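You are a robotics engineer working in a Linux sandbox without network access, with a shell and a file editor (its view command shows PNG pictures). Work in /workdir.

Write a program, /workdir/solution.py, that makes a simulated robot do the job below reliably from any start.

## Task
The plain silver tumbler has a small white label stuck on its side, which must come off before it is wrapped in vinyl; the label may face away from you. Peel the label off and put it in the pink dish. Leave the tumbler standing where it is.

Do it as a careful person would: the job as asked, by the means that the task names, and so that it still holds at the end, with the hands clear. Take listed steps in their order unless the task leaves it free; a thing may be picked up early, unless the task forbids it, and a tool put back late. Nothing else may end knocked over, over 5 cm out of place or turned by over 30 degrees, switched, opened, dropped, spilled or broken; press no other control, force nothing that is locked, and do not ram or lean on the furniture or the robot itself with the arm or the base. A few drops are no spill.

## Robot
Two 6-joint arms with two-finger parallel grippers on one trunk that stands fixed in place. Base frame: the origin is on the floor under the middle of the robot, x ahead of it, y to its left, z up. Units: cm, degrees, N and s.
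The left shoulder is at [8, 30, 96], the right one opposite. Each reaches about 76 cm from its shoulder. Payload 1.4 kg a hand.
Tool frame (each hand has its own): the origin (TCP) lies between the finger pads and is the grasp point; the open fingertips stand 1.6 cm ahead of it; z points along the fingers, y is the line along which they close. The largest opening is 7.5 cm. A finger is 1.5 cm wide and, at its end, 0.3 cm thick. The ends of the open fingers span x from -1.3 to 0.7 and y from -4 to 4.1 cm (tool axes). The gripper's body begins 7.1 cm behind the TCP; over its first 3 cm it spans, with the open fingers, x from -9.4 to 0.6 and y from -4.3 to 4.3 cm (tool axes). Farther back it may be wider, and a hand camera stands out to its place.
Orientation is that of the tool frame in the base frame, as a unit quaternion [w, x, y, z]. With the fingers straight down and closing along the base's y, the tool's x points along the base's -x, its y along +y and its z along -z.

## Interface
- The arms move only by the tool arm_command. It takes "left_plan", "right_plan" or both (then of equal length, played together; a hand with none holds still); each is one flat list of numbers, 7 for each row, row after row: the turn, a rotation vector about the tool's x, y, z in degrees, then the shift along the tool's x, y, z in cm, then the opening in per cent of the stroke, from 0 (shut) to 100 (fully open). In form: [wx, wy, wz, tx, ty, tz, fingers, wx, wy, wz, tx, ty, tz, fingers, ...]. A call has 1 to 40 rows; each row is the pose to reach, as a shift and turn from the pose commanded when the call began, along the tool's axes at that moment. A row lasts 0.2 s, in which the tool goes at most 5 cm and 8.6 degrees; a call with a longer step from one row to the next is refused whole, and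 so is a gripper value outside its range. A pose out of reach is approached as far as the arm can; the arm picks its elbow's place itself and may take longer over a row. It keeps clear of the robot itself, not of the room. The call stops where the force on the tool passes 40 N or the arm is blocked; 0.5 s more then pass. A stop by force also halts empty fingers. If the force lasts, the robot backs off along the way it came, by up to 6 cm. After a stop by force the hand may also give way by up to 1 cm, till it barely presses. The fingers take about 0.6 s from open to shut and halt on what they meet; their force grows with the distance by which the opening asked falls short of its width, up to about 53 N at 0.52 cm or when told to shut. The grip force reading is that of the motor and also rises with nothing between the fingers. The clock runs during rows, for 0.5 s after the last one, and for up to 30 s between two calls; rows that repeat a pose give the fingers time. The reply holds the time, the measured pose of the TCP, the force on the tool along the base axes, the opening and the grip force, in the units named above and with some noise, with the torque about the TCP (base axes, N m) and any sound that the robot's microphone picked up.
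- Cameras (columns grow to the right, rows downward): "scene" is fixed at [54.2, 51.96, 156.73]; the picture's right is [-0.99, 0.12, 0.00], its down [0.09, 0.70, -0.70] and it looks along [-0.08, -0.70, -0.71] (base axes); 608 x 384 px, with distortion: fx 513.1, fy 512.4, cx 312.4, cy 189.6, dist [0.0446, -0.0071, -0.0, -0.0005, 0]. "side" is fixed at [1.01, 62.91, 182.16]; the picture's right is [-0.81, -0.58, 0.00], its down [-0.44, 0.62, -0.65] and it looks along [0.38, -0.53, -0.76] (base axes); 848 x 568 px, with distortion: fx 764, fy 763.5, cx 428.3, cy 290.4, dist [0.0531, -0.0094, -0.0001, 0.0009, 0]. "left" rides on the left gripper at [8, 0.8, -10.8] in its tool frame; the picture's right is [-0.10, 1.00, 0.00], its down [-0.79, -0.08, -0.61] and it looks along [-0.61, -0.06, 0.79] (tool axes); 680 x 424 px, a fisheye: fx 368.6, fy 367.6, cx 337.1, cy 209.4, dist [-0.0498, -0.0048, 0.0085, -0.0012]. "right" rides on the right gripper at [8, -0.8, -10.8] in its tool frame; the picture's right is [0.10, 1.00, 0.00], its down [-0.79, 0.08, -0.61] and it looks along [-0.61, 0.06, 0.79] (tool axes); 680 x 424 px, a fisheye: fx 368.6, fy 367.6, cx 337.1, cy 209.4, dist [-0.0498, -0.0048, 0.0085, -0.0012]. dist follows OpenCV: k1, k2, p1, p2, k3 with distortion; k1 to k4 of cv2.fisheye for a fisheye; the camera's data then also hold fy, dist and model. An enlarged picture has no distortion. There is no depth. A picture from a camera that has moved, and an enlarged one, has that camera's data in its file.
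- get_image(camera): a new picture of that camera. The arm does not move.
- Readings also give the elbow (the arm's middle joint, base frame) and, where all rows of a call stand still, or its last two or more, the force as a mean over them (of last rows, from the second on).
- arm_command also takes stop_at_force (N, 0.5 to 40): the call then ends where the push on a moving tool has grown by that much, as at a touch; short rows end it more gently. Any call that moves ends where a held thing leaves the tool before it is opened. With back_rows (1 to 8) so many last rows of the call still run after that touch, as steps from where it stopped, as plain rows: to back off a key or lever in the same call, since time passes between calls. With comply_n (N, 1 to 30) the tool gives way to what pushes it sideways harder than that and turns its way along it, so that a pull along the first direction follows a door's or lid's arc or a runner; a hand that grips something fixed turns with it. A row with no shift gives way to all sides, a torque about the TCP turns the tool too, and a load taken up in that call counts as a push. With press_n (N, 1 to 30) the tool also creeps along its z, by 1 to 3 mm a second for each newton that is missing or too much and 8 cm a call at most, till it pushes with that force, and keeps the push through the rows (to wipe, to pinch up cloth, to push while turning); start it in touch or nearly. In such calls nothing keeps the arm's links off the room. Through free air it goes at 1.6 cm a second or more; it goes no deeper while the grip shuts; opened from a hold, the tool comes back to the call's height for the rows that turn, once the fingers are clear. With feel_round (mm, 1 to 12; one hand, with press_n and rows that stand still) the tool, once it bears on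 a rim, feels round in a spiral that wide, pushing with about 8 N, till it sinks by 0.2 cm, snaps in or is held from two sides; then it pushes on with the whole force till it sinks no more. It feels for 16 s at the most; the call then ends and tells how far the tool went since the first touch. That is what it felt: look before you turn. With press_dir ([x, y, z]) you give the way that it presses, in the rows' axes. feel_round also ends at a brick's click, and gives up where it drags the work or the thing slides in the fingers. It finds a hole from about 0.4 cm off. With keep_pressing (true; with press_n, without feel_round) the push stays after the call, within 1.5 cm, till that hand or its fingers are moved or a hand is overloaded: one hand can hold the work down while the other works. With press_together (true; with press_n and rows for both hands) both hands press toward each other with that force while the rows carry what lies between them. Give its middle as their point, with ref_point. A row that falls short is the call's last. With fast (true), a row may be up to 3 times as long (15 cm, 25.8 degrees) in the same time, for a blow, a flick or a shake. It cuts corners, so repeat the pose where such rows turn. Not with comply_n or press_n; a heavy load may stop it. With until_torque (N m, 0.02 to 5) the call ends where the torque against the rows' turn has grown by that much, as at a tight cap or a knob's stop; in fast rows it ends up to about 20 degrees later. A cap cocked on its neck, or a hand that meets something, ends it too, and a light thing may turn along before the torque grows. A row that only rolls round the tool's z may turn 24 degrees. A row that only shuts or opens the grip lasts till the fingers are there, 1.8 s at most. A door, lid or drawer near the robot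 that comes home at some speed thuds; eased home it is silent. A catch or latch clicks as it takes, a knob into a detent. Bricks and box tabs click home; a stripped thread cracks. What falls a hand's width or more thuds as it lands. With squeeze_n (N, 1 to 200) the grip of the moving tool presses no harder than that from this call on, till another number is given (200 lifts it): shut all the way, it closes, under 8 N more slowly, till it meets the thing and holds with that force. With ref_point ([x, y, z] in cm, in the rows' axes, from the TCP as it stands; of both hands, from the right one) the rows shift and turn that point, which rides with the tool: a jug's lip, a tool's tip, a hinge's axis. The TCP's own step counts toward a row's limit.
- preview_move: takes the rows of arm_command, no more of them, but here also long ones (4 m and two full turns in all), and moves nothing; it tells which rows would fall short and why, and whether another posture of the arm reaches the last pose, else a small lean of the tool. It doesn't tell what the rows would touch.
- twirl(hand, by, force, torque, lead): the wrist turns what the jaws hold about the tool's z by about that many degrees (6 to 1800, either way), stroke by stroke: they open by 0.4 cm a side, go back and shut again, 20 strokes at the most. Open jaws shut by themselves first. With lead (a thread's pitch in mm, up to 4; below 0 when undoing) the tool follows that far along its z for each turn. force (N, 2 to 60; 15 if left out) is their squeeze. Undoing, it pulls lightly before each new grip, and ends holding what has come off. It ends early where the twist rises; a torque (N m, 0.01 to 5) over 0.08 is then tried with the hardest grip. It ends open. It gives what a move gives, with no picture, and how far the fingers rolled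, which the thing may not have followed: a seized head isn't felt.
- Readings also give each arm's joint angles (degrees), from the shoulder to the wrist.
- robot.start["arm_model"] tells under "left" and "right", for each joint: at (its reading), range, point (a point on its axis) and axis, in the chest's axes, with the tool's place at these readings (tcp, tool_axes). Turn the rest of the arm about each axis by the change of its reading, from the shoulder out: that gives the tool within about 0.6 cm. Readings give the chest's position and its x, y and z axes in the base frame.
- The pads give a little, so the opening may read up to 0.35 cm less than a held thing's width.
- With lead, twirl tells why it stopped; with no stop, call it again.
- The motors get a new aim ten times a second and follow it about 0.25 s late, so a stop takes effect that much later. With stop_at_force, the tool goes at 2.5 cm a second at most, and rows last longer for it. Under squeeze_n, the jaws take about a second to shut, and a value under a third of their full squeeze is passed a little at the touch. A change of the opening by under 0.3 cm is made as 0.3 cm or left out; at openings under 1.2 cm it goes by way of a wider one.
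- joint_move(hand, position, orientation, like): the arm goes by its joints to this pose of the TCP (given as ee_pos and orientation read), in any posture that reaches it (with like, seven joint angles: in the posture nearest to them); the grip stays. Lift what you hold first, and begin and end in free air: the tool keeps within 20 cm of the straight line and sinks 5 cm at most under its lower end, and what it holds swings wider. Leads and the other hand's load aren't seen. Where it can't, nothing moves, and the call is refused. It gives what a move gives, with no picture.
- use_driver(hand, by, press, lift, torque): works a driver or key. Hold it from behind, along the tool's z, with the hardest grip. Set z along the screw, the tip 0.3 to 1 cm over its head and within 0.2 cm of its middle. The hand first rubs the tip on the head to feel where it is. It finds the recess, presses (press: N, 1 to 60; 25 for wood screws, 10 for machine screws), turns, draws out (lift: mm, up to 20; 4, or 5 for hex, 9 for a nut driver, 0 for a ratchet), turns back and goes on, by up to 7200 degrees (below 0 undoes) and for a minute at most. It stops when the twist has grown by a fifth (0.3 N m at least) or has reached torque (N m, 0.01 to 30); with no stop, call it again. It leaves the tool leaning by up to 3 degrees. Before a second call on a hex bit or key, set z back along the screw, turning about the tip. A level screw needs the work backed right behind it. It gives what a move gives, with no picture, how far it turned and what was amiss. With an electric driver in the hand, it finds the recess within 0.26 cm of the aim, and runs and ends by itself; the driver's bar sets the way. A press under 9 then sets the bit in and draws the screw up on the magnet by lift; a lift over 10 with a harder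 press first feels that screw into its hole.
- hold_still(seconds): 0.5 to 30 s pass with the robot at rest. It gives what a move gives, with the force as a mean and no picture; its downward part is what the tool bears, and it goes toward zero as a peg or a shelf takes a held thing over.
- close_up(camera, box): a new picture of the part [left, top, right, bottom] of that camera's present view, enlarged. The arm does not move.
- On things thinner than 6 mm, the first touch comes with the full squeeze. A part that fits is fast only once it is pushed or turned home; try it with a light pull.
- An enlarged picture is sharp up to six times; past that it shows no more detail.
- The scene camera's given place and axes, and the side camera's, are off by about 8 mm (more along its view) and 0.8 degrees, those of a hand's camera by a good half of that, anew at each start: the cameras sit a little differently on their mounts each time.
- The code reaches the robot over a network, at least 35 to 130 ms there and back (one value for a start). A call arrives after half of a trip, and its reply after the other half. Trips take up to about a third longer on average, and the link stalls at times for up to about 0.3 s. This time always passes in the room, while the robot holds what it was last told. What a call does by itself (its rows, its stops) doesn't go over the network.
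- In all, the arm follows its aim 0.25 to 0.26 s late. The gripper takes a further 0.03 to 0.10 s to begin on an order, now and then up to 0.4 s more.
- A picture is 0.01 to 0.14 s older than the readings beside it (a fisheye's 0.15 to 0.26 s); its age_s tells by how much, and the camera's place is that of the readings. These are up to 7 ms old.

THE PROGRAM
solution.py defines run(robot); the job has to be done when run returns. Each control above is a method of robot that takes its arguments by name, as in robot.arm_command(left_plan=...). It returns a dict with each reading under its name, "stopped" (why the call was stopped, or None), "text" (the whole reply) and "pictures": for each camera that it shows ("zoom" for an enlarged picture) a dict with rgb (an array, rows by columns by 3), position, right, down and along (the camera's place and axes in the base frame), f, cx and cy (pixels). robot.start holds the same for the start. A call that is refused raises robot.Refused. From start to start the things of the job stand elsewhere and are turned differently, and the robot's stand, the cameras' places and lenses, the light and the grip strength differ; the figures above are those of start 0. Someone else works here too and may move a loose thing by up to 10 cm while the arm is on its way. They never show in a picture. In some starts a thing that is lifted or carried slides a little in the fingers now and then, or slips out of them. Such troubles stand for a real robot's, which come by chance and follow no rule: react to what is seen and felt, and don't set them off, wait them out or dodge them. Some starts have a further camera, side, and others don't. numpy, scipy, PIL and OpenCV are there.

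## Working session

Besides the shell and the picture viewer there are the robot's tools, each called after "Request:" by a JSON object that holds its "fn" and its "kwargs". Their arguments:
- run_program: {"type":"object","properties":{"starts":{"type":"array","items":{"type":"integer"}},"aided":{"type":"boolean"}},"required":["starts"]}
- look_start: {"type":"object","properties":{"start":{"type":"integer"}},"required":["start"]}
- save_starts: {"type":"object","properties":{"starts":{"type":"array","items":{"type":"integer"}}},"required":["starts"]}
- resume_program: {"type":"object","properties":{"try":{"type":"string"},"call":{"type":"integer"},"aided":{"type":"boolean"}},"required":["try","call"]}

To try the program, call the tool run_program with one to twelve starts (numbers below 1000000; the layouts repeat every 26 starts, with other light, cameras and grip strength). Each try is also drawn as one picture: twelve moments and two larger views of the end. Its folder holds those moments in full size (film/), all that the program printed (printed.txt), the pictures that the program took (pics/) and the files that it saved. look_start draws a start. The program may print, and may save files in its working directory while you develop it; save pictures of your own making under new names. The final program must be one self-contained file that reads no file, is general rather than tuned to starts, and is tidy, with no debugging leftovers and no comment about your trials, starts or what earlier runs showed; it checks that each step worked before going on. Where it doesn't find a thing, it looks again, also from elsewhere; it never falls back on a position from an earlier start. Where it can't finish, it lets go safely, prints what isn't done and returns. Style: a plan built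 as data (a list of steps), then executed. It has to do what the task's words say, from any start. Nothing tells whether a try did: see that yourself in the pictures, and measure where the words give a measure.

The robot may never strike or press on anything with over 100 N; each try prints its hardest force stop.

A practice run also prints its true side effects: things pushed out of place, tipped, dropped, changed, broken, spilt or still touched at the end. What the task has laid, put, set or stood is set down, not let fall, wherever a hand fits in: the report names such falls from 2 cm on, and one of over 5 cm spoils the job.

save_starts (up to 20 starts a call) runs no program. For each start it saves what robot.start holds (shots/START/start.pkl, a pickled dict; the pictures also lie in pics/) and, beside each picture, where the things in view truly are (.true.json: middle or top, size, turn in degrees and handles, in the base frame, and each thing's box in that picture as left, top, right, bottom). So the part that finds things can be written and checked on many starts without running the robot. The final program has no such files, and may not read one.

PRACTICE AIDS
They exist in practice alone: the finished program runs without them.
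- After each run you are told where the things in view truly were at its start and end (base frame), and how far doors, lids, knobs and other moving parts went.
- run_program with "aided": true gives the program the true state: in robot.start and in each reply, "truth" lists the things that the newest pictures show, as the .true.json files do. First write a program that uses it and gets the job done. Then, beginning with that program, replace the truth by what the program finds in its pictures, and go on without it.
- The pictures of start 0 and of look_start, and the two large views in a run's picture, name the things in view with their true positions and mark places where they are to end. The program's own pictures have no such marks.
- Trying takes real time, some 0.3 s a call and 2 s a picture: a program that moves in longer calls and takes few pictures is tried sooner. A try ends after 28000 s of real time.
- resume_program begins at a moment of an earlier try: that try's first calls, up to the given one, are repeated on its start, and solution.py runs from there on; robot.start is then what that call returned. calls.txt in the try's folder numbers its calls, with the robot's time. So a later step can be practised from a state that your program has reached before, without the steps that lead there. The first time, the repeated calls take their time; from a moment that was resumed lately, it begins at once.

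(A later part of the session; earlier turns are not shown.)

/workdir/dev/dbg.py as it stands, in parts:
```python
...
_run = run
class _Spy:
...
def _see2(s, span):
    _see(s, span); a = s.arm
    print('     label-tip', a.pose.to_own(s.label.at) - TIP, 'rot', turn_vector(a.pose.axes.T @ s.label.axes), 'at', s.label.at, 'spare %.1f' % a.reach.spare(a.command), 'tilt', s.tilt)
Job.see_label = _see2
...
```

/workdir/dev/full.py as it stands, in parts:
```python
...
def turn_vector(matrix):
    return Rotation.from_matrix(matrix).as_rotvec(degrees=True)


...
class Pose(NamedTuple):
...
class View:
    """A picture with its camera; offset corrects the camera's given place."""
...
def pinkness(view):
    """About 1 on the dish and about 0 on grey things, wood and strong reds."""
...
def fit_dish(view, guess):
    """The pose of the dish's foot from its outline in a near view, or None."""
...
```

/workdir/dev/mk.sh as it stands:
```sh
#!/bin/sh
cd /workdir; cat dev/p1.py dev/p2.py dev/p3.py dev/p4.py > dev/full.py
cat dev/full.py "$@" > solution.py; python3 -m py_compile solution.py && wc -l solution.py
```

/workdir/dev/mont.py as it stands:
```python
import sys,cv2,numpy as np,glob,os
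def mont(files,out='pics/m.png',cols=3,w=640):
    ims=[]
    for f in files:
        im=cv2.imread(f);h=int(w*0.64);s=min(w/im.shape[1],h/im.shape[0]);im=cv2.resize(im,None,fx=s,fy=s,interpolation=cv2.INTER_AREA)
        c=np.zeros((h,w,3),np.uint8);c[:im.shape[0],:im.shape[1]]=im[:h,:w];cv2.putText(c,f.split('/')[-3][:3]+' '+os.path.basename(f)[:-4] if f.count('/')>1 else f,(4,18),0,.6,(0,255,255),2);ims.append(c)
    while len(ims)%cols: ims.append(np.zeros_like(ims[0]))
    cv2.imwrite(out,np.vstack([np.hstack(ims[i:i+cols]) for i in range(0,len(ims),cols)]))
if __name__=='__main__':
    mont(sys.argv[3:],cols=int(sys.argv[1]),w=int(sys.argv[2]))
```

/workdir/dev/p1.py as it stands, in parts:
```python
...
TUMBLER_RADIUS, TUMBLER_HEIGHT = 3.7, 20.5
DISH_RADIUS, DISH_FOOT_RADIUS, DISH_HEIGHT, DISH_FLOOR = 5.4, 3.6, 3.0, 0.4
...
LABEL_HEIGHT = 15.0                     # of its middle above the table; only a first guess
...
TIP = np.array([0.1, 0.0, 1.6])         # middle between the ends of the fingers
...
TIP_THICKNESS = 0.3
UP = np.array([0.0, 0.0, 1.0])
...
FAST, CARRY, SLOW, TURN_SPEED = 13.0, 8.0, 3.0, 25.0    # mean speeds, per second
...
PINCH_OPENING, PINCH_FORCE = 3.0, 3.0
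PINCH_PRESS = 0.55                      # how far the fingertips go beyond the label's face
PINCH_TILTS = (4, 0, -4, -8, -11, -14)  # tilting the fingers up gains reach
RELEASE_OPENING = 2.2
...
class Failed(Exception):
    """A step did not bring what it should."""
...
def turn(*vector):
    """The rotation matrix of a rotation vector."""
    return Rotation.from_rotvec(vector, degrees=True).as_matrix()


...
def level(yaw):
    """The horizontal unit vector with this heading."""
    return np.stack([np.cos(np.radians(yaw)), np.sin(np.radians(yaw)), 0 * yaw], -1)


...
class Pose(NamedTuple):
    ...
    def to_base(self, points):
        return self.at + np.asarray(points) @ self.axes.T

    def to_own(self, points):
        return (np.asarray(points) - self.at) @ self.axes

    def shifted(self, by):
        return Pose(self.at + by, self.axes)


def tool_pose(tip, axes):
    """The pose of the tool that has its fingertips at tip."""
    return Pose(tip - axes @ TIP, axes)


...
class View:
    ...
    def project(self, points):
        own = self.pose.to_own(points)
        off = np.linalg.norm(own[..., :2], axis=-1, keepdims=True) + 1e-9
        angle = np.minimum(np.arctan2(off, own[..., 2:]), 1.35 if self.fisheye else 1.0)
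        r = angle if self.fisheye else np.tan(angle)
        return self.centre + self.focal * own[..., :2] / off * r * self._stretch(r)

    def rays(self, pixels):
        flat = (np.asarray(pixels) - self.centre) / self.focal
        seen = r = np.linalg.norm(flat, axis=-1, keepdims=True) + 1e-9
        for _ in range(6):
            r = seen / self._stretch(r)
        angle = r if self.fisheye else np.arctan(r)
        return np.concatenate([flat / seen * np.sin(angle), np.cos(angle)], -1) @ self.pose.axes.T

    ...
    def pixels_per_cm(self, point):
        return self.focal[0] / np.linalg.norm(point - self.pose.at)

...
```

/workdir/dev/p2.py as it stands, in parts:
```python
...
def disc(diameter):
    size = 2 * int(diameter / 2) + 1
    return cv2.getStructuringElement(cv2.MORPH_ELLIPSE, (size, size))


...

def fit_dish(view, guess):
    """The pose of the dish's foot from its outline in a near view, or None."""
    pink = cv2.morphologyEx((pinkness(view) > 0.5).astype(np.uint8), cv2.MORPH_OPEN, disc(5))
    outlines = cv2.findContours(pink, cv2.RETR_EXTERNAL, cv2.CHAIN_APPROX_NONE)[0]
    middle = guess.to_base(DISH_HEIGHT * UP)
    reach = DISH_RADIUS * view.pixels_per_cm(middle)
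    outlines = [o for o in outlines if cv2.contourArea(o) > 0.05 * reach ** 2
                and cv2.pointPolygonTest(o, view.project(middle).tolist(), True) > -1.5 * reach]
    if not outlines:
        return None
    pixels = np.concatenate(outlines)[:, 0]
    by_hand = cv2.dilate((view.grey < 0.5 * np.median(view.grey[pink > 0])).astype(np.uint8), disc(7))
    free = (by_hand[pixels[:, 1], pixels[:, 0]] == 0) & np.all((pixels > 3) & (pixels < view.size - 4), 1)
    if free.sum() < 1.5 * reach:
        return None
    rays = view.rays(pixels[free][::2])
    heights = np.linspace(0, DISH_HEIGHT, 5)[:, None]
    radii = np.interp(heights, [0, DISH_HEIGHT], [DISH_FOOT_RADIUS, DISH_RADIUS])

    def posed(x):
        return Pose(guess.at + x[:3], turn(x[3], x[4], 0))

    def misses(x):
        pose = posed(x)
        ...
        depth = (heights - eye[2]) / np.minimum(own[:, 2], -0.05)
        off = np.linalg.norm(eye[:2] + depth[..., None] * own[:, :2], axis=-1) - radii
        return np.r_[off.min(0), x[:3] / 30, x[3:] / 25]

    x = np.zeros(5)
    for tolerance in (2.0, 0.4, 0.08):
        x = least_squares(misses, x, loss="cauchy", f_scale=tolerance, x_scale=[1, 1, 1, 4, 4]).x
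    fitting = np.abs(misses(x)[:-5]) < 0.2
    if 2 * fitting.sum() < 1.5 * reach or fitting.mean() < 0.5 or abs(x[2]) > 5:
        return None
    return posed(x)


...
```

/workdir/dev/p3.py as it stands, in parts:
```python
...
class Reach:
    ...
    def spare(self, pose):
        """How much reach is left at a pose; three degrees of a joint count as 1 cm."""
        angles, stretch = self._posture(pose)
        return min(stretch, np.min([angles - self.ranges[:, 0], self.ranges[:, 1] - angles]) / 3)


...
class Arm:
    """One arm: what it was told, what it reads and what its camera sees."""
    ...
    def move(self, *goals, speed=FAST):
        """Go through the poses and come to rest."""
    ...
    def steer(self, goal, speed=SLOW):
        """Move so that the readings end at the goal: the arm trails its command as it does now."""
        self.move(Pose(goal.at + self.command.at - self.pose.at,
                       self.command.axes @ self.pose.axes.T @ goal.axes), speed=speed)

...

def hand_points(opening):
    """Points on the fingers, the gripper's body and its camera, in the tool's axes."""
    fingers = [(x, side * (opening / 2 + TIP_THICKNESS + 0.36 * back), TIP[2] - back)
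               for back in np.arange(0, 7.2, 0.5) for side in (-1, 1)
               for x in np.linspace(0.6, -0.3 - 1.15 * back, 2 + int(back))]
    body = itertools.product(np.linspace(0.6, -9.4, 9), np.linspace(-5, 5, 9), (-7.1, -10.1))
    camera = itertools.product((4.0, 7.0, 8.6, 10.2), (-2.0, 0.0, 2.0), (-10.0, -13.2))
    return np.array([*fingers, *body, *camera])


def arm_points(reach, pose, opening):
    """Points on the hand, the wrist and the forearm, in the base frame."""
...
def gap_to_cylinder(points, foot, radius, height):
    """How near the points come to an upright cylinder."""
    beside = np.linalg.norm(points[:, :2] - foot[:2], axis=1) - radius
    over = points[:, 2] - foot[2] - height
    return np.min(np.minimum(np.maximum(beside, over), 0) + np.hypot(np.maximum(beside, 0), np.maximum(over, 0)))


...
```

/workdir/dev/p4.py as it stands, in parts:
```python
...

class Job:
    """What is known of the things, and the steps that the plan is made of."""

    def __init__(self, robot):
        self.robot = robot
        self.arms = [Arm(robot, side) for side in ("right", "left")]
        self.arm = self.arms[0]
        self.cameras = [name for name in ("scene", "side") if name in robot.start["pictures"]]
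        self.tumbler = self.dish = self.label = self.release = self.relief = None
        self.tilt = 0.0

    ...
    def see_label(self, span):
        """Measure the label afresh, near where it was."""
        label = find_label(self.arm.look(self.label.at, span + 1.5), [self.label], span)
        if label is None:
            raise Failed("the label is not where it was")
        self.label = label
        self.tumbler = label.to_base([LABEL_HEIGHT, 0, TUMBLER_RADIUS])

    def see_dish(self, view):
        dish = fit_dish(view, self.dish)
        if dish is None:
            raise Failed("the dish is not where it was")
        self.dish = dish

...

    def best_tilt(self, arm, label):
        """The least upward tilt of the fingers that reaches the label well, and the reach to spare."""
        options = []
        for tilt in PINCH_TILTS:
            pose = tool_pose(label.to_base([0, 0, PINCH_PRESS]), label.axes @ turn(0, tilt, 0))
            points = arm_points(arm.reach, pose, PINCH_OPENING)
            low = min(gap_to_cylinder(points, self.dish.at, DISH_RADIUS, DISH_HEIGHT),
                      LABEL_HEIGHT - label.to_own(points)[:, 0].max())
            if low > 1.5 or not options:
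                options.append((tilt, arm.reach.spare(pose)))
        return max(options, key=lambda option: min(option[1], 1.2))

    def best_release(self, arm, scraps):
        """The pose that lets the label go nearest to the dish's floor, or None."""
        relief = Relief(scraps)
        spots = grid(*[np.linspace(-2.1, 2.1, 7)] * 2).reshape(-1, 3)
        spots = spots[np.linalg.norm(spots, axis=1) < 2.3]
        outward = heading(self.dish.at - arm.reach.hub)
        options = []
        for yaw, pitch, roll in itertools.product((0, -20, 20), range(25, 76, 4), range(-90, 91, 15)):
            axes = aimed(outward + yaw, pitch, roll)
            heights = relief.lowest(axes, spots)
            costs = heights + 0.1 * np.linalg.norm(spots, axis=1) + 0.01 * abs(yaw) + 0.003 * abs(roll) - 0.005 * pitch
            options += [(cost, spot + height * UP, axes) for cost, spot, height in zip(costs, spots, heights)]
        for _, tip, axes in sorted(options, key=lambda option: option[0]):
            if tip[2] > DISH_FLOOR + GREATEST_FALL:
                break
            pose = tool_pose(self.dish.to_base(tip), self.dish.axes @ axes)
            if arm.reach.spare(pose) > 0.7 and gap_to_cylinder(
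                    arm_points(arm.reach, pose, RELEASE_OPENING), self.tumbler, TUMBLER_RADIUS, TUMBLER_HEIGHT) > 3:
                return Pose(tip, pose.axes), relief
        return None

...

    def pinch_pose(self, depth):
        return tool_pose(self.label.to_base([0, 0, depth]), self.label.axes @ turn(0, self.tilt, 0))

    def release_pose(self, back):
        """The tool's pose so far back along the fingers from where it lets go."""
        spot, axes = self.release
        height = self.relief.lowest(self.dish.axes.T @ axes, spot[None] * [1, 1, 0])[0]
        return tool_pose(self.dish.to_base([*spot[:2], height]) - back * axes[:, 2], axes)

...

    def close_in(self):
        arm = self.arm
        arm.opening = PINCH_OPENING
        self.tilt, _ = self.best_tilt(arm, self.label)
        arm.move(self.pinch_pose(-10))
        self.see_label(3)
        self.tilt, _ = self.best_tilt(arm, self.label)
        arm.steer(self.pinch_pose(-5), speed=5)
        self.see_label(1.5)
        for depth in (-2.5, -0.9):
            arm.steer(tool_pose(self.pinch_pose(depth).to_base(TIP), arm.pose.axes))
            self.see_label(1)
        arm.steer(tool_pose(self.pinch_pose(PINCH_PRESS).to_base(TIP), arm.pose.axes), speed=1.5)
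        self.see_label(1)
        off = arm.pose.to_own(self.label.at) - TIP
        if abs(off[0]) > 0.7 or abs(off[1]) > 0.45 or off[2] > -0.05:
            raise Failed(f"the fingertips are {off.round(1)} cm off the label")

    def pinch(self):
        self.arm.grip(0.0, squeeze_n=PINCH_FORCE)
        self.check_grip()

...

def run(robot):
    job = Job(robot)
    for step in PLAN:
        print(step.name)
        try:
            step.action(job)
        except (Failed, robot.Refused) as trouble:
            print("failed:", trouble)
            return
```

Request:
{"fn": "run_program", "kwargs": {"starts": [0], "aided": true}}

```text
start 0: the program ran to its end; ended at 56 s after 35 calls; force stops 0; side effects: none; picture: runs/010_start0/film.png
truly, at the start (base frame, cm): size label middle [63.3, 10.0, 95.0], turned -90.0 degrees; scrap dish middle [51.8, -9.0, 81.5], turned -112.0 degrees; vinyl wad middle [51.3, -10.4, 81.1], turned -112.0 degrees; vinyl wad middle [52.3, -8.0, 81.0], turned -112.0 degrees; blank tumbler middle [67.0, 10.0, 90.2], turned -180.0 degrees; vinyl squeegee middle [74.0, -40.1, 80.5], turned -82.0 degrees; resin ball middle [75.2, 47.9, 82.3], turned -90.0 degrees; tumbler cradle middle [79.5, -27.0, 82.1], turned -90.0 degrees; vinyl overhang middle [79.2, 20.1, 83.6], its own corners [[78.7, 20.2, 80.0], [78.7, 20.2, 80.0], [79.6, 19.9, 80.0], [79.6, 19.9, 80.0]], 39% lying open; paint brush middle [79.5, -48.0, 80.4], turned -2.0 degrees
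truly, at the end (base frame, cm): size label middle [52.3, -7.2, 81.6], turned -48.0 degrees; scrap dish middle [51.4, -9.3, 81.5], turned -113.0 degrees; vinyl wad middle [50.9, -10.7, 81.1], turned -113.0 degrees; vinyl wad middle [52.2, -7.8, 81.0], turned -115.0 degrees; blank tumbler middle [67.1, 10.0, 90.2], turned -179.0 degrees; resin ball middle [75.2, 47.9, 82.3], turned -90.0 degrees; vinyl overhang middle [79.2, 20.1, 83.6], its own corners [[78.7, 20.2, 80.0], [78.7, 20.2, 80.0], [79.6, 19.9, 80.0], [79.6, 19.9, 80.0]], 39% lying open; vinyl squeegee middle [74.0, -40.1, 80.5], turned -82.0 degrees; tumbler cradle middle [79.5, -27.0, 82.1], turned -90.0 degrees
truly, parts that move: weeding pen button slides from 0 (shut) to 5 (open) mm: -0 at the start, -0 to -0 on the way, -0 at the end
 [('size ', [63.6, 10.0, 95.1], -90.0, 89), ('scrap', [51.8, -9.0, 81.5], -112.0, 0), ('blank', [67.2, 10.0, 90.3], -180.0, 1)]
     label-tip [-0.04 -0.01 -0.32] rot [ 1.64 -3.92 -0.35] at [62.84 10.3  96.53] spare 4.3 tilt 4
pinch the label
  #18 t=23.3 right [61.62, 10.26, 96.71] w=1.57 
peel it off
  #19 t=27.0 right [59.06, 10.06, 94.94] w=1.57 
  #20 t=30.2 right [53.09, 10.27, 95.26] w=1.57 
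carry it to the dish
  #21 get_image [('size ', [55.5, 9.7, 93.7], -89.0, 87), ('scrap', [51.8, -9.0, 81.5], -112.0, 0), ('blank', [67.1, 10.0, 90.2], -179.0, 0)]
  #22 get_image [('size ', [55.5, 9.7, 93.7], -89.0, 87), ('scrap', [51.8, -9.0, 81.5], -112.0, 0), ('blank', [67.1, 10.0, 90.2], -179.0, 0)]
  #23 t=35.1 right [48.41, -10.48, 98.34] w=1.57 
  #24 get_image [('size ', [48.6, -10.7, 96.6], -66.0, 19), ('scrap', [51.8, -9.0, 81.5], -112.0, 0), ('blank', [67.1, 10.0, 90.2], -179.0, 0)]
     dish [52.67 -8.68 80.05] tilt [-1.12 -2.05  0.  ] tip in dish [-3.3  -1.96 16.83] plan [0.   0.   1.28] z [ 0.27  0.12 -0.96] x [-0.87 -0.4  -0.29] spare 2.2
  #25 t=37.6 right [46.16, -9.31, 92.6] w=1.57 
  #26 get_image [('size ', [46.6, -9.8, 90.7], -53.0, 27), ('scrap', [51.8, -9.0, 81.5], -112.0, 0), ('blank', [67.1, 10.0, 90.2], -179.0, 0)]
     dish [52.45 -8.21 80.4 ] tilt [-1.27 -2.72  0.  ] tip in dish [-5.2  -1.15 10.95] plan [-1.4   1.4   1.77] z [ 0.42  0.16 -0.9 ] x [-0.67 -0.61 -0.42] spare 9.9
set it down
  #27 t=40.7 right [47.93, -7.83, 88.63] w=1.57 
  #28 get_image [('size ', [48.4, -8.4, 86.8], -52.0, 28), ('scrap', [51.8, -9.0, 81.5], -112.0, 0), ('blank', [67.1, 10.0, 90.2], -179.0, 0)]
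     dish [55.89 -7.35 77.93] tilt [ 6.29 -6.12  0.  ] tip in dish [-6.33  0.77  9.93] plan [-1.4   1.4   1.77] z [ 0.42  0.16 -0.9 ] x [-0.67 -0.61 -0.42] spare 9.8
  #29 t=44.6 right [52.92, -6.27, 83.84] w=1.57 
  #30 get_image [('size ', [53.4, -6.7, 82.0], -52.0, 29), ('scrap', [52.1, -8.9, 81.5], -113.0, 0), ('blank', [67.1, 10.0, 90.2], -179.0, 0)]
     dish [52.52 -8.18 80.15] tilt [-0.56 -2.61  0.  ] tip in dish [1.13 2.09 2.2 ] plan [-1.4   1.4   1.77] z [ 0.42  0.16 -0.9 ] x [-0.67 -0.61 -0.42] spare 6.8
  #31 t=47.7 right [52.15, -6.4, 83.58] w=1.57 
  #32 t=49.0 right [52.42, -6.33, 83.73] w=2.18 
clear the hand
  #33 t=52.6 right [45.43, -8.98, 92.34] w=2.18 
  #34 get_image [('size ', [52.3, -7.2, 81.6], -48.0, 35), ('scrap', [51.4, -9.3, 81.5], -113.0, 0), ('blank', [67.1, 10.0, 90.2], -179.0, 0)]
  #35 t=55.9 right [38.65, -30.34, 99.04] w=2.18
```

```bash
cd /workdir && P=runs/010_start0/pics; ls $P | grep png | tr '\n' ' '; head -32 runs/010_start0/printed.txt; python3 dev/mont.py 3 600 $(ls $P/*_right.png | tail -5) $(ls $P/*_zoom.png | tail -1)
```

```text
000_left.png 000_right.png 000_scene.png 000_side.png 001_scene.png 002_side.png 006_zoom.png 007_zoom.png 008_zoom.png 010_zoom.png 013_zoom.png 015_zoom.png 017_zoom.png 020_zoom.png 025_scene.png 026_side.png 028_right.png 031_right.png 033_right.png 036_right.png 041_right.png find the tumbler and the dish
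  #1 get_image [('size ', [63.3, 10.0, 95.0], -90.0, 90), ('scrap', [51.8, -9.0, 81.5], -112.0, 0), ('blank', [67.0, 10.0, 90.2], -180.0, 0)]
  #2 get_image [('size ', [63.3, 10.0, 95.0], -90.0, 90), ('scrap', [51.8, -9.0, 81.5], -112.0, 0), ('blank', [67.0, 10.0, 90.2], -180.0, 0)]
find the label
  #3 t=3.4 right [39.72, -29.97, 100.34] w=7.5 
  #4 t=7.8 right [41.43, 10.67, 100.23] w=7.5 
  #5 close_up [('size ', [63.3, 10.0, 95.0], -90.0, 90), ('scrap', [51.8, -9.0, 81.5], -112.0, 0), ('blank', [67.0, 10.0, 90.2], -180.0, 0)]
  #6 close_up [('size ', [63.3, 10.0, 95.0], -90.0, 90), ('scrap', [51.8, -9.0, 81.5], -112.0, 0), ('blank', [67.0, 10.0, 90.2], -180.0, 0)]
  #7 close_up [('size ', [63.3, 10.0, 95.0], -90.0, 90), ('scrap', [51.8, -9.0, 81.5], -112.0, 0), ('blank', [67.0, 10.0, 90.2], -180.0, 0)]
     label-tip [-9.73  0.06 18.13] rot [ -0.95 -32.32   0.9 ] at [63.09 10.82 96.66] spare 4.3 tilt 0.0
set the fingertips beside the label
  #8 t=10.8 right [51.4, 10.86, 98.17] w=3.02 
  #9 close_up [('size ', [63.3, 10.0, 95.0], -90.0, 90), ('scrap', [51.8, -9.0, 81.5], -112.0, 0), ('blank', [67.0, 10.0, 90.2], -180.0, 0)]
     label-tip [ 0.23 -1.04  9.64] rot [ 0.14 -6.15 -0.41] at [62.54 10.06 96.46] spare 9.8 tilt 4
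  #10 t=13.2 right [55.76, 9.67, 96.34] w=3.02 
  #11 close_up [('size ', [63.3, 10.0, 95.0], -90.0, 90), ('scrap', [51.8, -9.0, 81.5], -112.0, 0), ('blank', [67.0, 10.0, 90.2], -180.0, 0)]
     label-tip [-0.83  0.43  5.12] rot [ 0.71 -5.09  0.74] at [62.51 10.15 96.46] spare 8.4 tilt 4
  #12 t=15.6 right [58.51, 10.29, 97.09] w=3.02 
  #13 close_up [('size ', [63.3, 10.0, 95.0], -90.0, 90), ('scrap', [51.8, -9.0, 81.5], -112.0, 0), ('blank', [67.0, 10.0, 90.2], -180.0, 0)]
     label-tip [ 0.25 -0.15  2.45] rot [ 2.08 -4.61  0.1 ] at [62.52 10.19 96.41] spare 6.3 tilt 4
  #14 t=17.5 right [59.95, 10.24, 96.66] w=3.02 
  #15 close_up [('size ', [63.3, 10.0, 95.0], -90.0, 90), ('scrap', [51.8, -9.0, 81.5], -112.0, 0), ('blank', [67.0, 10.0, 90.2], -180.0, 0)]
     label-tip [-0.09 -0.01  1.02] rot [ 1.75 -5.14 -0.01] at [62.56 10.26 96.43] spare 5.4 tilt 4
  #16 t=20.3 right [61.57, 10.29, 96.69] w=3.02 
  #17 close_up [('size ', [63.6, 10.0, 95.1], -90.0, 89), ('scrap', [51.8, -9.0, 81.5], -112.0, 0), ('blank', [67.2, 10.0, 90.3], -180.0, 1)]
     label-tip [-0.04 -0.01 -0.32] rot [ 1.64 -3.92 -0.35] at [62.84 10.3  96.53] spare 4.3 tilt 4
pinch the label
  #18 t=23.3 right [61.62, 10.26, 96.71] w=1.57 
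peel it off
  #19 t=27.0 right [59.06, 10.06, 94.94] w=1.57 
  #20 t=30.2 right [53.09, 10.27, 95.26] w=1.57 
carry it to the dish
```

View /workdir/pics/m.png

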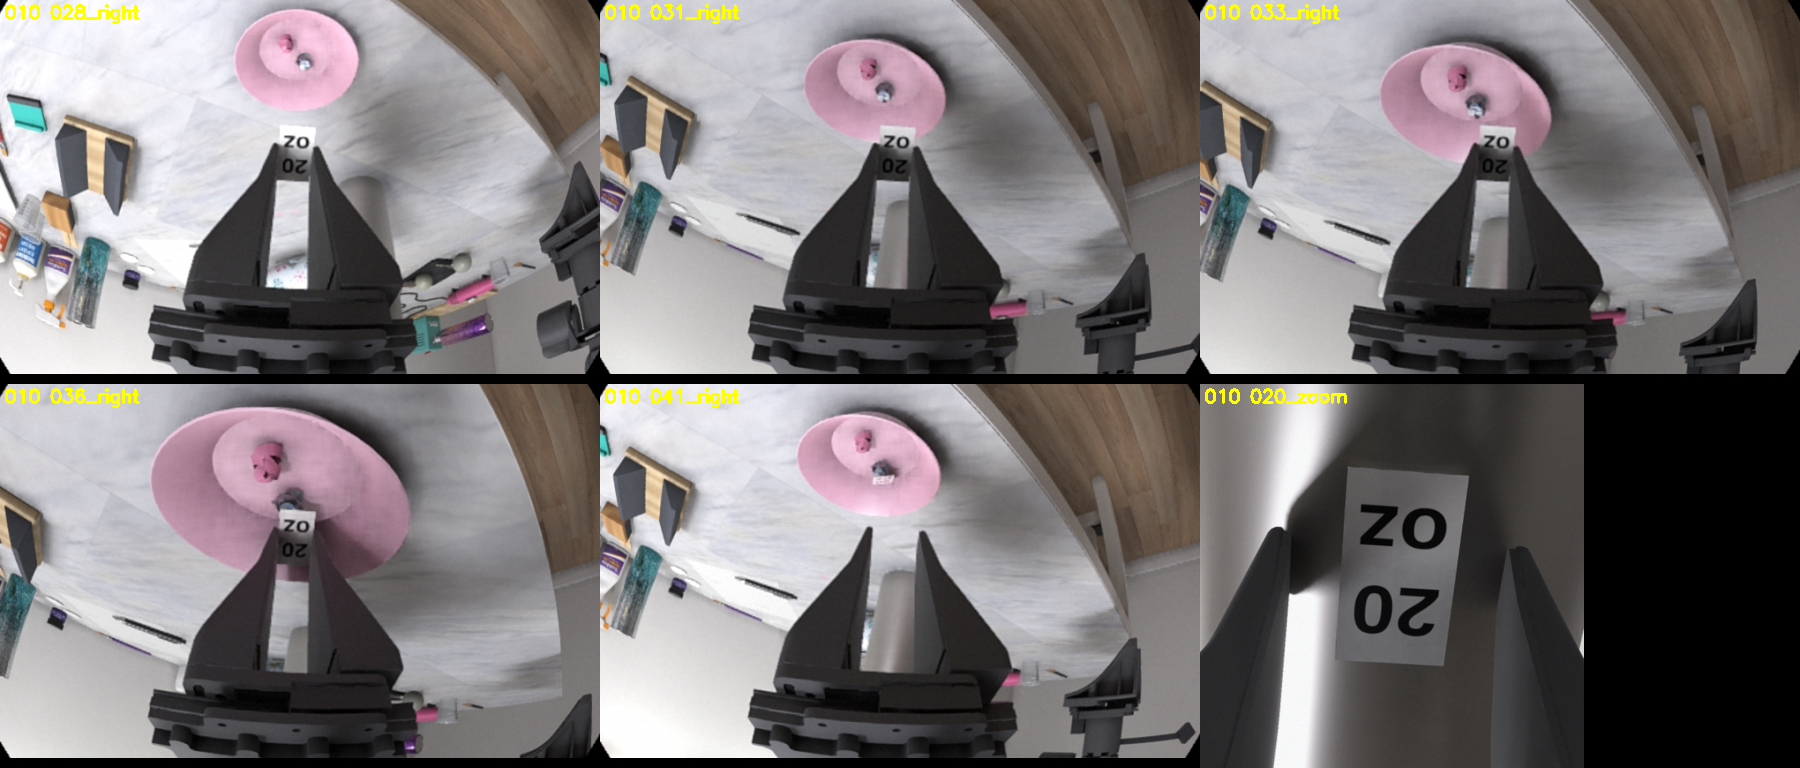

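```bash
cd /workdir && cat runs/010_start0/pics/033_right.json; cat > dev/ld.py <<'E'
exec(open('/workdir/dev/full.py').read())
import json,glob,os,pickle,time
np.set_printoptions(precision=2,suppress=True,linewidth=200)
def pic(path):
    d=json.load(open(path.replace('.png','.json')));d['rgb']=cv2.imread(path)[...,::-1];return d
E
cat > /tmp/a.py <<'E'
exec(open('/workdir/dev/ld.py').read())
ims=[]
for n in (28,31,33,36,41):
    v=View(pic(f'runs/010_start0/pics/{n:03d}_right.png'));p=pinkness(v)
    d=fit_dish(v,Pose(np.array([52.45,-8.21,80.4]),np.eye(3)));print(d.at,turn_vector(d.axes))
    ims.append((p*255).astype(np.uint8))
cv2.imwrite('pics/m.png',np.vstack([np.hstack(ims[:2]),np.hstack(ims[2:4])]))
E
python3 /tmp/a.py
```

```text
{"position": [38.46, -15.11, 94.95], "right": [-0.6749, 0.7139, -0.1869], "down": [0.2243, 0.4398, 0.8697], "along": [0.703, 0.545, -0.4568], "f": 368.6, "cx": 337.1, "cy": 209.4, "fy": 367.6, "dist": [-0.0498, -0.0048, 0.0085, -0.0012], "model": "fisheye", "age_s": 0.163}[53.02 -8.69 79.5 ] [-1.12 -2.05  0.  ]
[52.88 -8.15 79.92] [-1.27 -2.72  0.  ]
[56.33 -7.28 77.45] [ 6.29 -6.12  0.  ]
[52.97 -8.11 79.68] [-0.56 -2.61  0.  ]
[52.53 -8.38 79.97] [-1.01 -2.68  0.  ]
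```

View /workdir/pics/m.png

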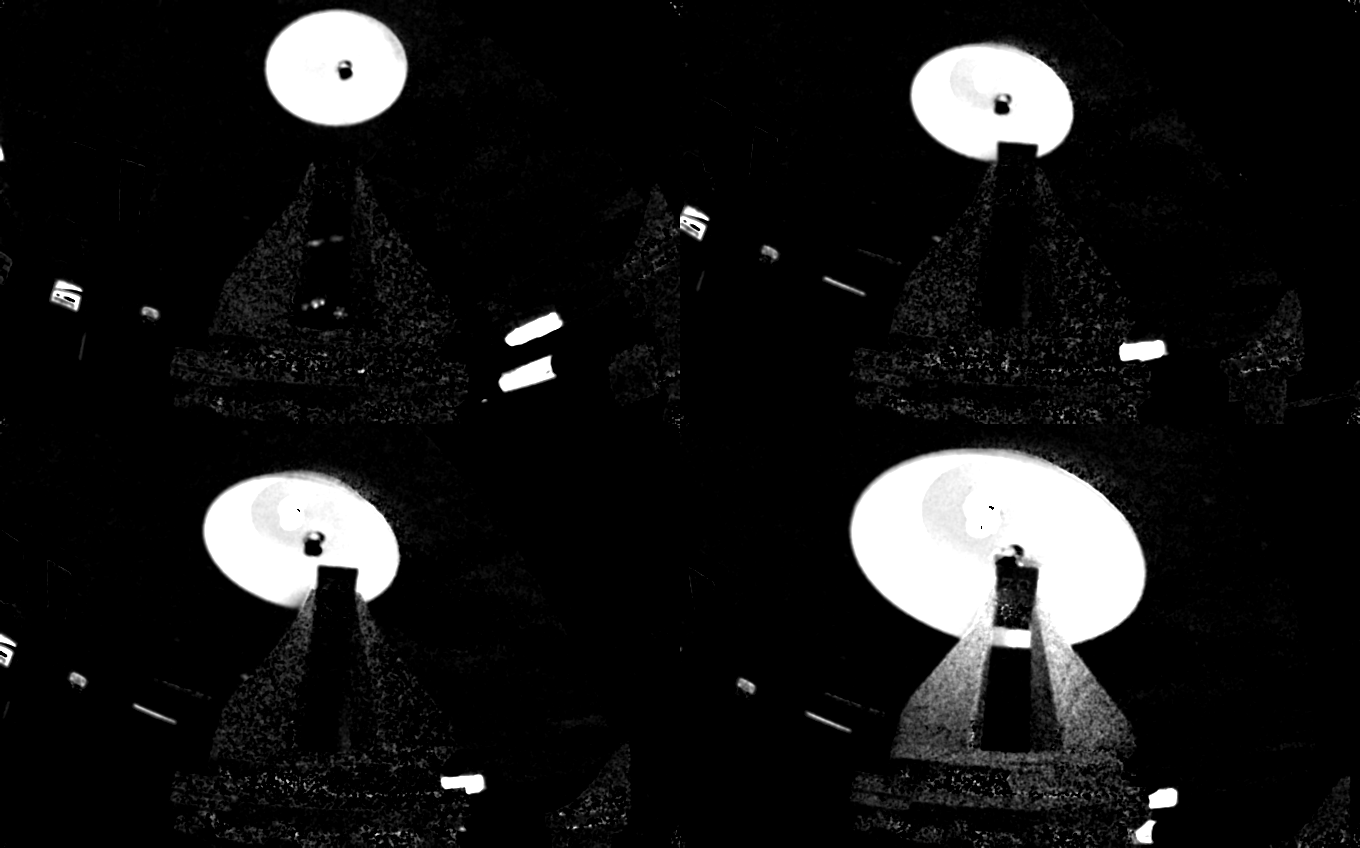

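```bash
cd /workdir && python3 - <<'E'
p=open('dev/p2.py').read()
old=p[p.index('def fit_dish('):p.index('    rays = view.rays(pixels[free][::2])')]
new='''def fit_dish(view, guess, hidden):
    """The pose of the dish's foot from its outline in a near view, or None."""
    pink = cv2.morphologyEx(((pinkness(view) > 0.5) & ~hidden).astype(np.uint8), cv2.MORPH_OPEN, disc(5))
    outlines = cv2.findContours(pink, cv2.RETR_EXTERNAL, cv2.CHAIN_APPROX_NONE)[0]
    middle = guess.to_base(DISH_HEIGHT * UP)
    reach = DISH_RADIUS * view.pixels_per_cm(middle)
    outlines = [o for o in outlines if cv2.contourArea(o) > 0.3 * reach ** 2
                and cv2.pointPolygonTest(o, view.project(middle).tolist(), True) > -reach]
    if not outlines:
        return None
    pixels = np.concatenate(outlines)[:, 0]
    hull = cv2.convexHull(pixels)
    free = np.array([cv2.pointPolygonTest(hull, pixel, True) < 2.5 for pixel in pixels.tolist()])
    free &= cv2.dilate(hidden.astype(np.uint8), disc(7))[pixels[:, 1], pixels[:, 0]] == 0
    free &= np.all((pixels > 3) & (pixels < view.size - 4), 1)
    if free.sum() < 1.5 * reach:
        return None
'''
p=p.replace(old,new)
p=p.replace("or fitting.mean() < 0.5 or","or fitting.mean() < 0.8 or")
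open('dev/p2.py','w').write(p)

p=open('dev/p3.py').read()
p=p.replace('''def hand_points(opening):
    """Points on the fingers, the gripper's body and its camera, in the tool's axes."""
    fingers = [(x, side * (opening / 2 + TIP_THICKNESS + 0.36 * back), TIP[2] - back)
               for back in np.arange(0, 7.2, 0.5) for side in (-1, 1)
               for x in np.linspace(0.6, -0.3 - 1.15 * back, 2 + int(back))]
    body''','''def finger_points(opening):
    """Points on the outer faces of the fingers, in the tool's axes."""
    return [(x, side * (opening / 2 + TIP_THICKNESS + 0.36 * back), TIP[2] - back)
            for back in np.arange(0, 7.2, 0.5) for side in (-1, 1)
            for x in np.linspace(0.6, -0.3 - 1.15 * back, 2 + int(back))]


def hand_points(opening):
    """Points on the fingers, the gripper's body and its camera, in the tool's axes."""
    body''').replace("np.array([*fingers, *body, *camera])","np.array([*finger_points(opening), *body, *camera])")
p=p.replace('''def finger_points(''','''    def hidden(self, view):
        """The part of a view that the fingers, and a label between them, may cover."""
        label = itertools.product((-2.0, 2.3), (-1.1, 1.1), (1.6,))
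        corners = view.project(self.pose.to_base([*finger_points(self.width + 0.4), *label]))
        mask = np.zeros(view.grey.shape, np.uint8)
        return cv2.fillConvexPoly(mask, cv2.convexHull(corners.astype(np.int32)), 1) > 0


def finger_points(''',1).replace('offset)\n\n\n    def hidden','offset)\n\n    def hidden')
open('dev/p3.py','w').write(p)

p=open('dev/p4.py').read()
p=p.replace("fit_dish(view, self.dish)","fit_dish(view, self.dish, self.arm.hidden(view))")
old=p[p.index('    def best_tilt('):p.index('    def best_release(')]
new='''    def best_lean(self, arm):
        """The least lean of the fingers that reaches the label well."""
        def merit(lean):
            pose = pinch_pose(self.label, PINCH_PRESS, lean)
            points = arm_points(arm.reach, pose, PINCH_OPENING)
            room = min(gap_to_cylinder(points, self.dish.at, DISH_RADIUS, DISH_HEIGHT),
                       LABEL_HEIGHT - self.label.to_own(points)[:, 0].max())
            return min(room - 1.2, arm.reach.spare(pose), 0.7)
        return max(((tilt, side * swing) for tilt, swing in PINCH_LEANS for side in (-1, 1)), key=merit)

'''
p=p.replace(old,new)
old=p[p.index('    def pinch_pose('):p.index('    def release_pose(')]
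p=p.replace(old,'')
p=p.replace('''class Job:''','''def pinch_pose(label, depth, lean):
    """The tool's pose with its tips at a depth beyond the label's face, aimed at the tumbler's axis."""
    tilt, swing = lean
    axis = Pose(label.to_base([0, 0, TUMBLER_RADIUS]), label.axes @ turn(swing, 0, 0))
    return tool_pose(axis.to_base([0, 0, depth - TUMBLER_RADIUS]), axis.axes @ turn(0, tilt, 0))


class Job:''')
old=p[p.index('    def close_in('):p.index('    def pinch(')]
new='''    def close_in(self):
        arm = self.arm
        arm.opening = PINCH_OPENING
        arm.move(pinch_pose(self.label, -10, self.best_lean(arm)))
        self.see_label(3)
        self.lean = lean = self.best_lean(arm)
        aside = TUMBLER_RADIUS * np.sin(np.radians(lean[1]))
        arm.opening += 2 * abs(aside)
        arm.steer(pinch_pose(self.label, -5, lean), speed=5)
        self.see_label(1.5)
        for depth, speed in ((-2.5, SLOW), (-0.9, SLOW), (PINCH_PRESS, 1.5)):
            tip = pinch_pose(self.label, depth, lean).to_base(TIP)
            arm.steer(tool_pose(tip, arm.pose.axes), speed)
            self.see_label(1)
        off = pinch_pose(self.label, 0, lean).to_own(arm.pose.to_base(TIP)) - TIP
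        if abs(off[0]) > 0.7 or abs(off[1]) > 0.45 or off[2] < 0.05:
            raise Failed(f"the fingertips are {off.round(1)} cm off the label")

'''
p=p.replace(old,new).replace("self.tilt = 0.0","self.lean = 0")
open('dev/p4.py','w').write(p)
p=open('dev/p1.py').read()
p=p.replace("PINCH_TILTS = (4, 0, -4, -8, -11, -14)  # tilting the fingers up gains reach","PINCH_LEANS = ((4, 0), (0, 0), (-4, 0), (-5, 2), (-6, 4), (-7, 6), (-7, 9), (-7, 12))    # down, aside")
open('dev/p1.py','w').write(p)
p=open('dev/dbg.py').read()
p=p.replace("'tilt', s.tilt","'lean', s.lean")
p=p.replace("def run(robot):\n    _run(_Spy(robot))","""import builtins
_lines = []
def print(*a): _lines.append(' '.join(str(x) for x in a))
def run(robot):
    try: _run(_Spy(robot))
    finally:
        open('log.txt', 'w').write('\\n'.join(_lines) + '\\n')
        for l in _lines:
            if not l.startswith(' '): builtins.print(l[:110]) if ':' in l else None
""")
open('dev/dbg.py','w').write(p)
p=open('dev/p4.py').read()
open('dev/p4.py','w').write(p)
E
dev/mk.sh dev/dbg.py
cat > /tmp/a.py <<'E'
exec(open('/workdir/dev/ld.py').read())
class R: pass
r=R();r.start=pickle.load(open('shots/0/start.pkl','rb'));a=Arm(r,'right');rel=View(r.start['pictures']['right']).pose
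rel=Pose(a.pose.to_own(rel.at),a.pose.axes.T@rel.axes)
ims=[]
for n in (28,31,33,36,41):
    v=View(pic(f'runs/010_start0/pics/{n:03d}_right.png'));ax=v.pose.axes@rel.axes.T;a.pose=Pose(v.pose.at-ax@rel.at,ax);a.width=1.6
    v.pose=v.pose.shifted(np.array([-.45,-.05,.48]));h=a.hidden(v)
    d=fit_dish(v,Pose(np.array([52.45,-8.21,80.4]),np.eye(3)),h);print(d.at,turn_vector(d.axes))
    im=v.rgb[...,::-1].astype(np.uint8).copy();im[h,1]=np.minimum(im[h,1],200)+50
    for hh,rr in((3,5.4),(0.4,3.6)):
        for u in v.project(d.to_base(rr*level(np.arange(0,360,6.))+hh*UP)): cv2.circle(im,tuple(u.round().astype(int).tolist()),1,(255,0,0),-1)
    ims.append(im)
cv2.imwrite('pics/m.png',np.vstack([np.hstack(ims[:2]),np.hstack(ims[2:4])]))
E
python3 /tmp/a.py
```

```text
873 solution.py
[52.55 -8.76 80.  ] [-1.5  -2.08  0.  ]
[52.57 -8.14 80.29] [-1.   -3.53  0.  ]
[52.36 -8.01 80.22] [-0.79 -3.25  0.  ]
[52.55 -8.13 80.14] [-0.37 -2.9   0.  ]
[52.17 -8.38 80.39] [-0.94 -3.09  0.  ]
```

View /workdir/pics/m.png

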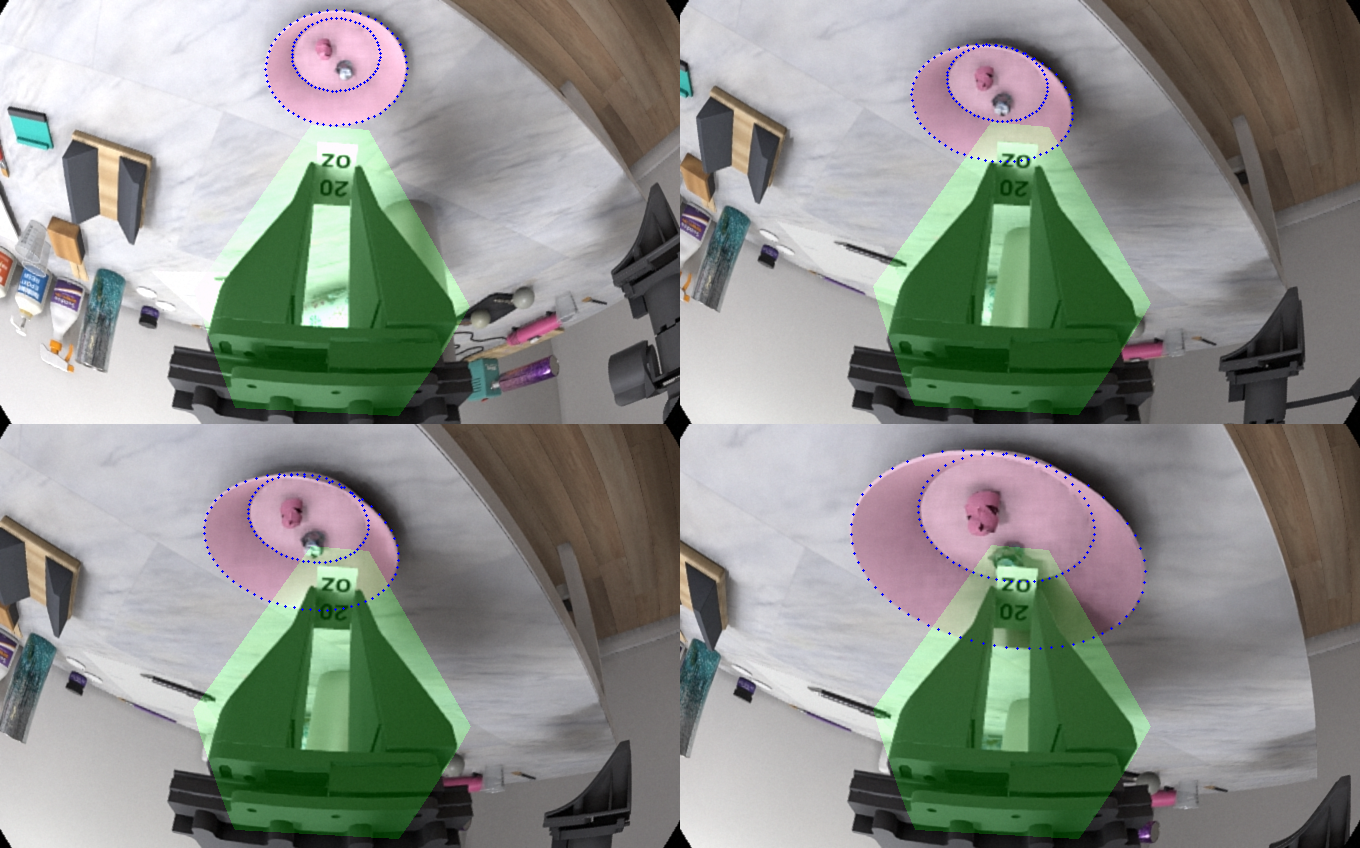

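Request:
{"fn": "run_program", "kwargs": {"starts": [12,14,4,6,8], "aided": true}}

```text
start 12: the program ran to its end; ended at 62 s after 35 calls; force stops 0; side effects: none; picture: runs/011_start12/film.png
truly, at the start (base frame, cm): size label middle [73.3, 5.0, 95.0], turned -90.0 degrees; scrap dish middle [60.6, -19.1, 81.5], turned -44.0 degrees; vinyl wad middle [59.9, -18.3, 81.0], turned -44.0 degrees; vinyl wad middle [61.7, -20.1, 81.1], turned -44.0 degrees; blank tumbler middle [77.0, 5.0, 90.2], turned -180.0 degrees
truly, at the end (base frame, cm): size label middle [59.9, -21.4, 80.4], turned -108.0 degrees; scrap dish middle [60.6, -19.2, 81.5], turned -44.0 degrees; vinyl wad middle [59.8, -18.4, 81.0], turned -44.0 degrees; vinyl wad middle [61.6, -20.2, 81.1], turned -44.0 degrees; blank tumbler middle [77.1, 4.9, 90.2], turned -179.0 degrees

start 14: the program ran to its end; ended at 38 s after 24 calls; force stops 0; side effects: size label is still touched; picture: runs/011_start14/film.png
truly, at the start (base frame, cm): size label middle [73.3, 5.0, 95.0], turned -90.0 degrees; scrap dish middle [79.7, -12.1, 81.5], turned 161.0 degrees; vinyl wad middle [78.3, -11.6, 81.1], turned 161.0 degrees; blank tumbler middle [77.0, 5.0, 90.2], turned -180.0 degrees
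truly, at the end (base frame, cm): size label middle [62.3, -13.5, 91.2], turned -103.0 degrees; scrap dish middle [79.7, -12.1, 81.5], turned 161.0 degrees; vinyl wad middle [78.3, -11.6, 81.1], turned 161.0 degrees; vinyl wad middle [80.7, -12.5, 81.0], turned 161.0 degrees; blank tumbler middle [77.6, 4.8, 90.2], turned -171.0 degrees; tumbler cradle middle [89.5, -32.0, 82.1], turned -90.0 degrees; vinyl squeegee middle [84.0, -45.1, 80.5], turned -82.0 degrees; vinyl overhang middle [89.2, 15.1, 83.6], its own corners [[88.7, 15.2, 80.0], [88.7, 15.2, 80.0], [89.6, 14.9, 80.0], [89.6, 14.9, 80.0]], 39% lying open; long vinyl strip middle [95.3, 9.9, 81.2], its own corners [[99.4, 7.1, 82.6], [90.0, 13.5, 80.2], [90.4, 13.9, 80.1], [99.5, 7.1, 82.1]], 100% lying open; snowflake tumbler middle [98.8, 11.3, 83.7], turned -111.0 degrees
failed: the dish is out of reach

start 4: the program ran to its end; ended at 57 s after 35 calls; force stops 0; side effects: size label was let fall 2 cm into its place; picture: runs/011_start4/film.png
truly, at the start (base frame, cm): size label middle [68.3, 10.0, 95.0], turned -90.0 degrees; scrap dish middle [77.2, -10.0, 81.5], turned -131.0 degrees; blank tumbler middle [72.0, 10.0, 90.2], turned -180.0 degrees; vinyl squeegee middle [79.0, -40.1, 80.5], turned -82.0 degrees; vinyl wad middle [76.3, -11.1, 81.1], turned -131.0 degrees; vinyl wad middle [78.0, -9.2, 81.0], turned -131.0 degrees; resin ball middle [80.2, 47.9, 82.3], turned -90.0 degrees
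truly, at the end (base frame, cm): size label middle [75.6, -8.0, 80.4], turned -42.0 degrees; scrap dish middle [76.0, -10.1, 81.5], turned -130.0 degrees; blank tumbler middle [72.0, 10.0, 90.2], turned 180.0 degrees; resin ball middle [80.2, 47.9, 82.3], turned -90.0 degrees; vinyl wad middle [75.0, -11.2, 81.1], turned -130.0 degrees

start 6: the program ran to its end; ended at 57 s after 35 calls; force stops 0; side effects: size label was let fall 2 cm into its place; picture: runs/011_start6/film.png
truly, at the start (base frame, cm): size label middle [73.3, 10.0, 95.0], turned -90.0 degrees; scrap dish middle [64.3, 2.1, 81.5], turned -26.0 degrees; vinyl wad middle [63.3, 2.6, 81.0], turned -26.0 degrees; vinyl wad middle [65.6, 1.5, 81.1], turned -26.0 degrees; blank tumbler middle [77.0, 10.0, 90.2], turned -180.0 degrees
truly, at the end (base frame, cm): size label middle [61.1, 3.7, 81.1], turned -112.0 degrees; scrap dish middle [61.2, 3.6, 81.5], turned -25.0 degrees; vinyl wad middle [60.5, 4.0, 81.0], turned -26.0 degrees; vinyl wad middle [63.0, 2.8, 81.1], turned -25.0 degrees; blank tumbler middle [77.0, 10.1, 90.2], turned 179.0 degrees

start 8: the program ran to its end; ended at 59 s after 35 calls; force stops 0; side effects: none; picture: runs/011_start8/film.png
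truly, at the start (base frame, cm): size label middle [68.3, 5.0, 95.0], turned -90.0 degrees; scrap dish middle [76.2, -17.0, 81.5], turned -119.0 degrees; vinyl wad middle [75.5, -18.3, 81.1], turned -119.0 degrees; vinyl wad middle [76.8, -16.1, 81.0], turned -119.0 degrees; blank tumbler middle [72.0, 5.0, 90.2], turned -180.0 degrees; resin ball middle [80.2, 42.9, 82.3], turned -90.0 degrees; vinyl squeegee middle [79.0, -45.1, 80.5], turned -82.0 degrees
truly, at the end (base frame, cm): size label middle [75.0, -17.2, 80.9], turned 26.0 degrees; scrap dish middle [74.9, -17.2, 81.5], turned -118.0 degrees; blank tumbler middle [72.0, 5.0, 90.2], turned -180.0 degrees; vinyl wad middle [74.2, -18.6, 81.1], turned -116.0 degrees; resin ball middle [80.2, 42.9, 82.3], turned -90.0 degrees; vinyl wad middle [75.5, -16.3, 81.0], turned -116.0 degrees
truly, parts that move: weeding pen button slides from 0 (shut) to 5 (open) mm: -0 at the start, -0 to -0 on the way, -0 at the end
```

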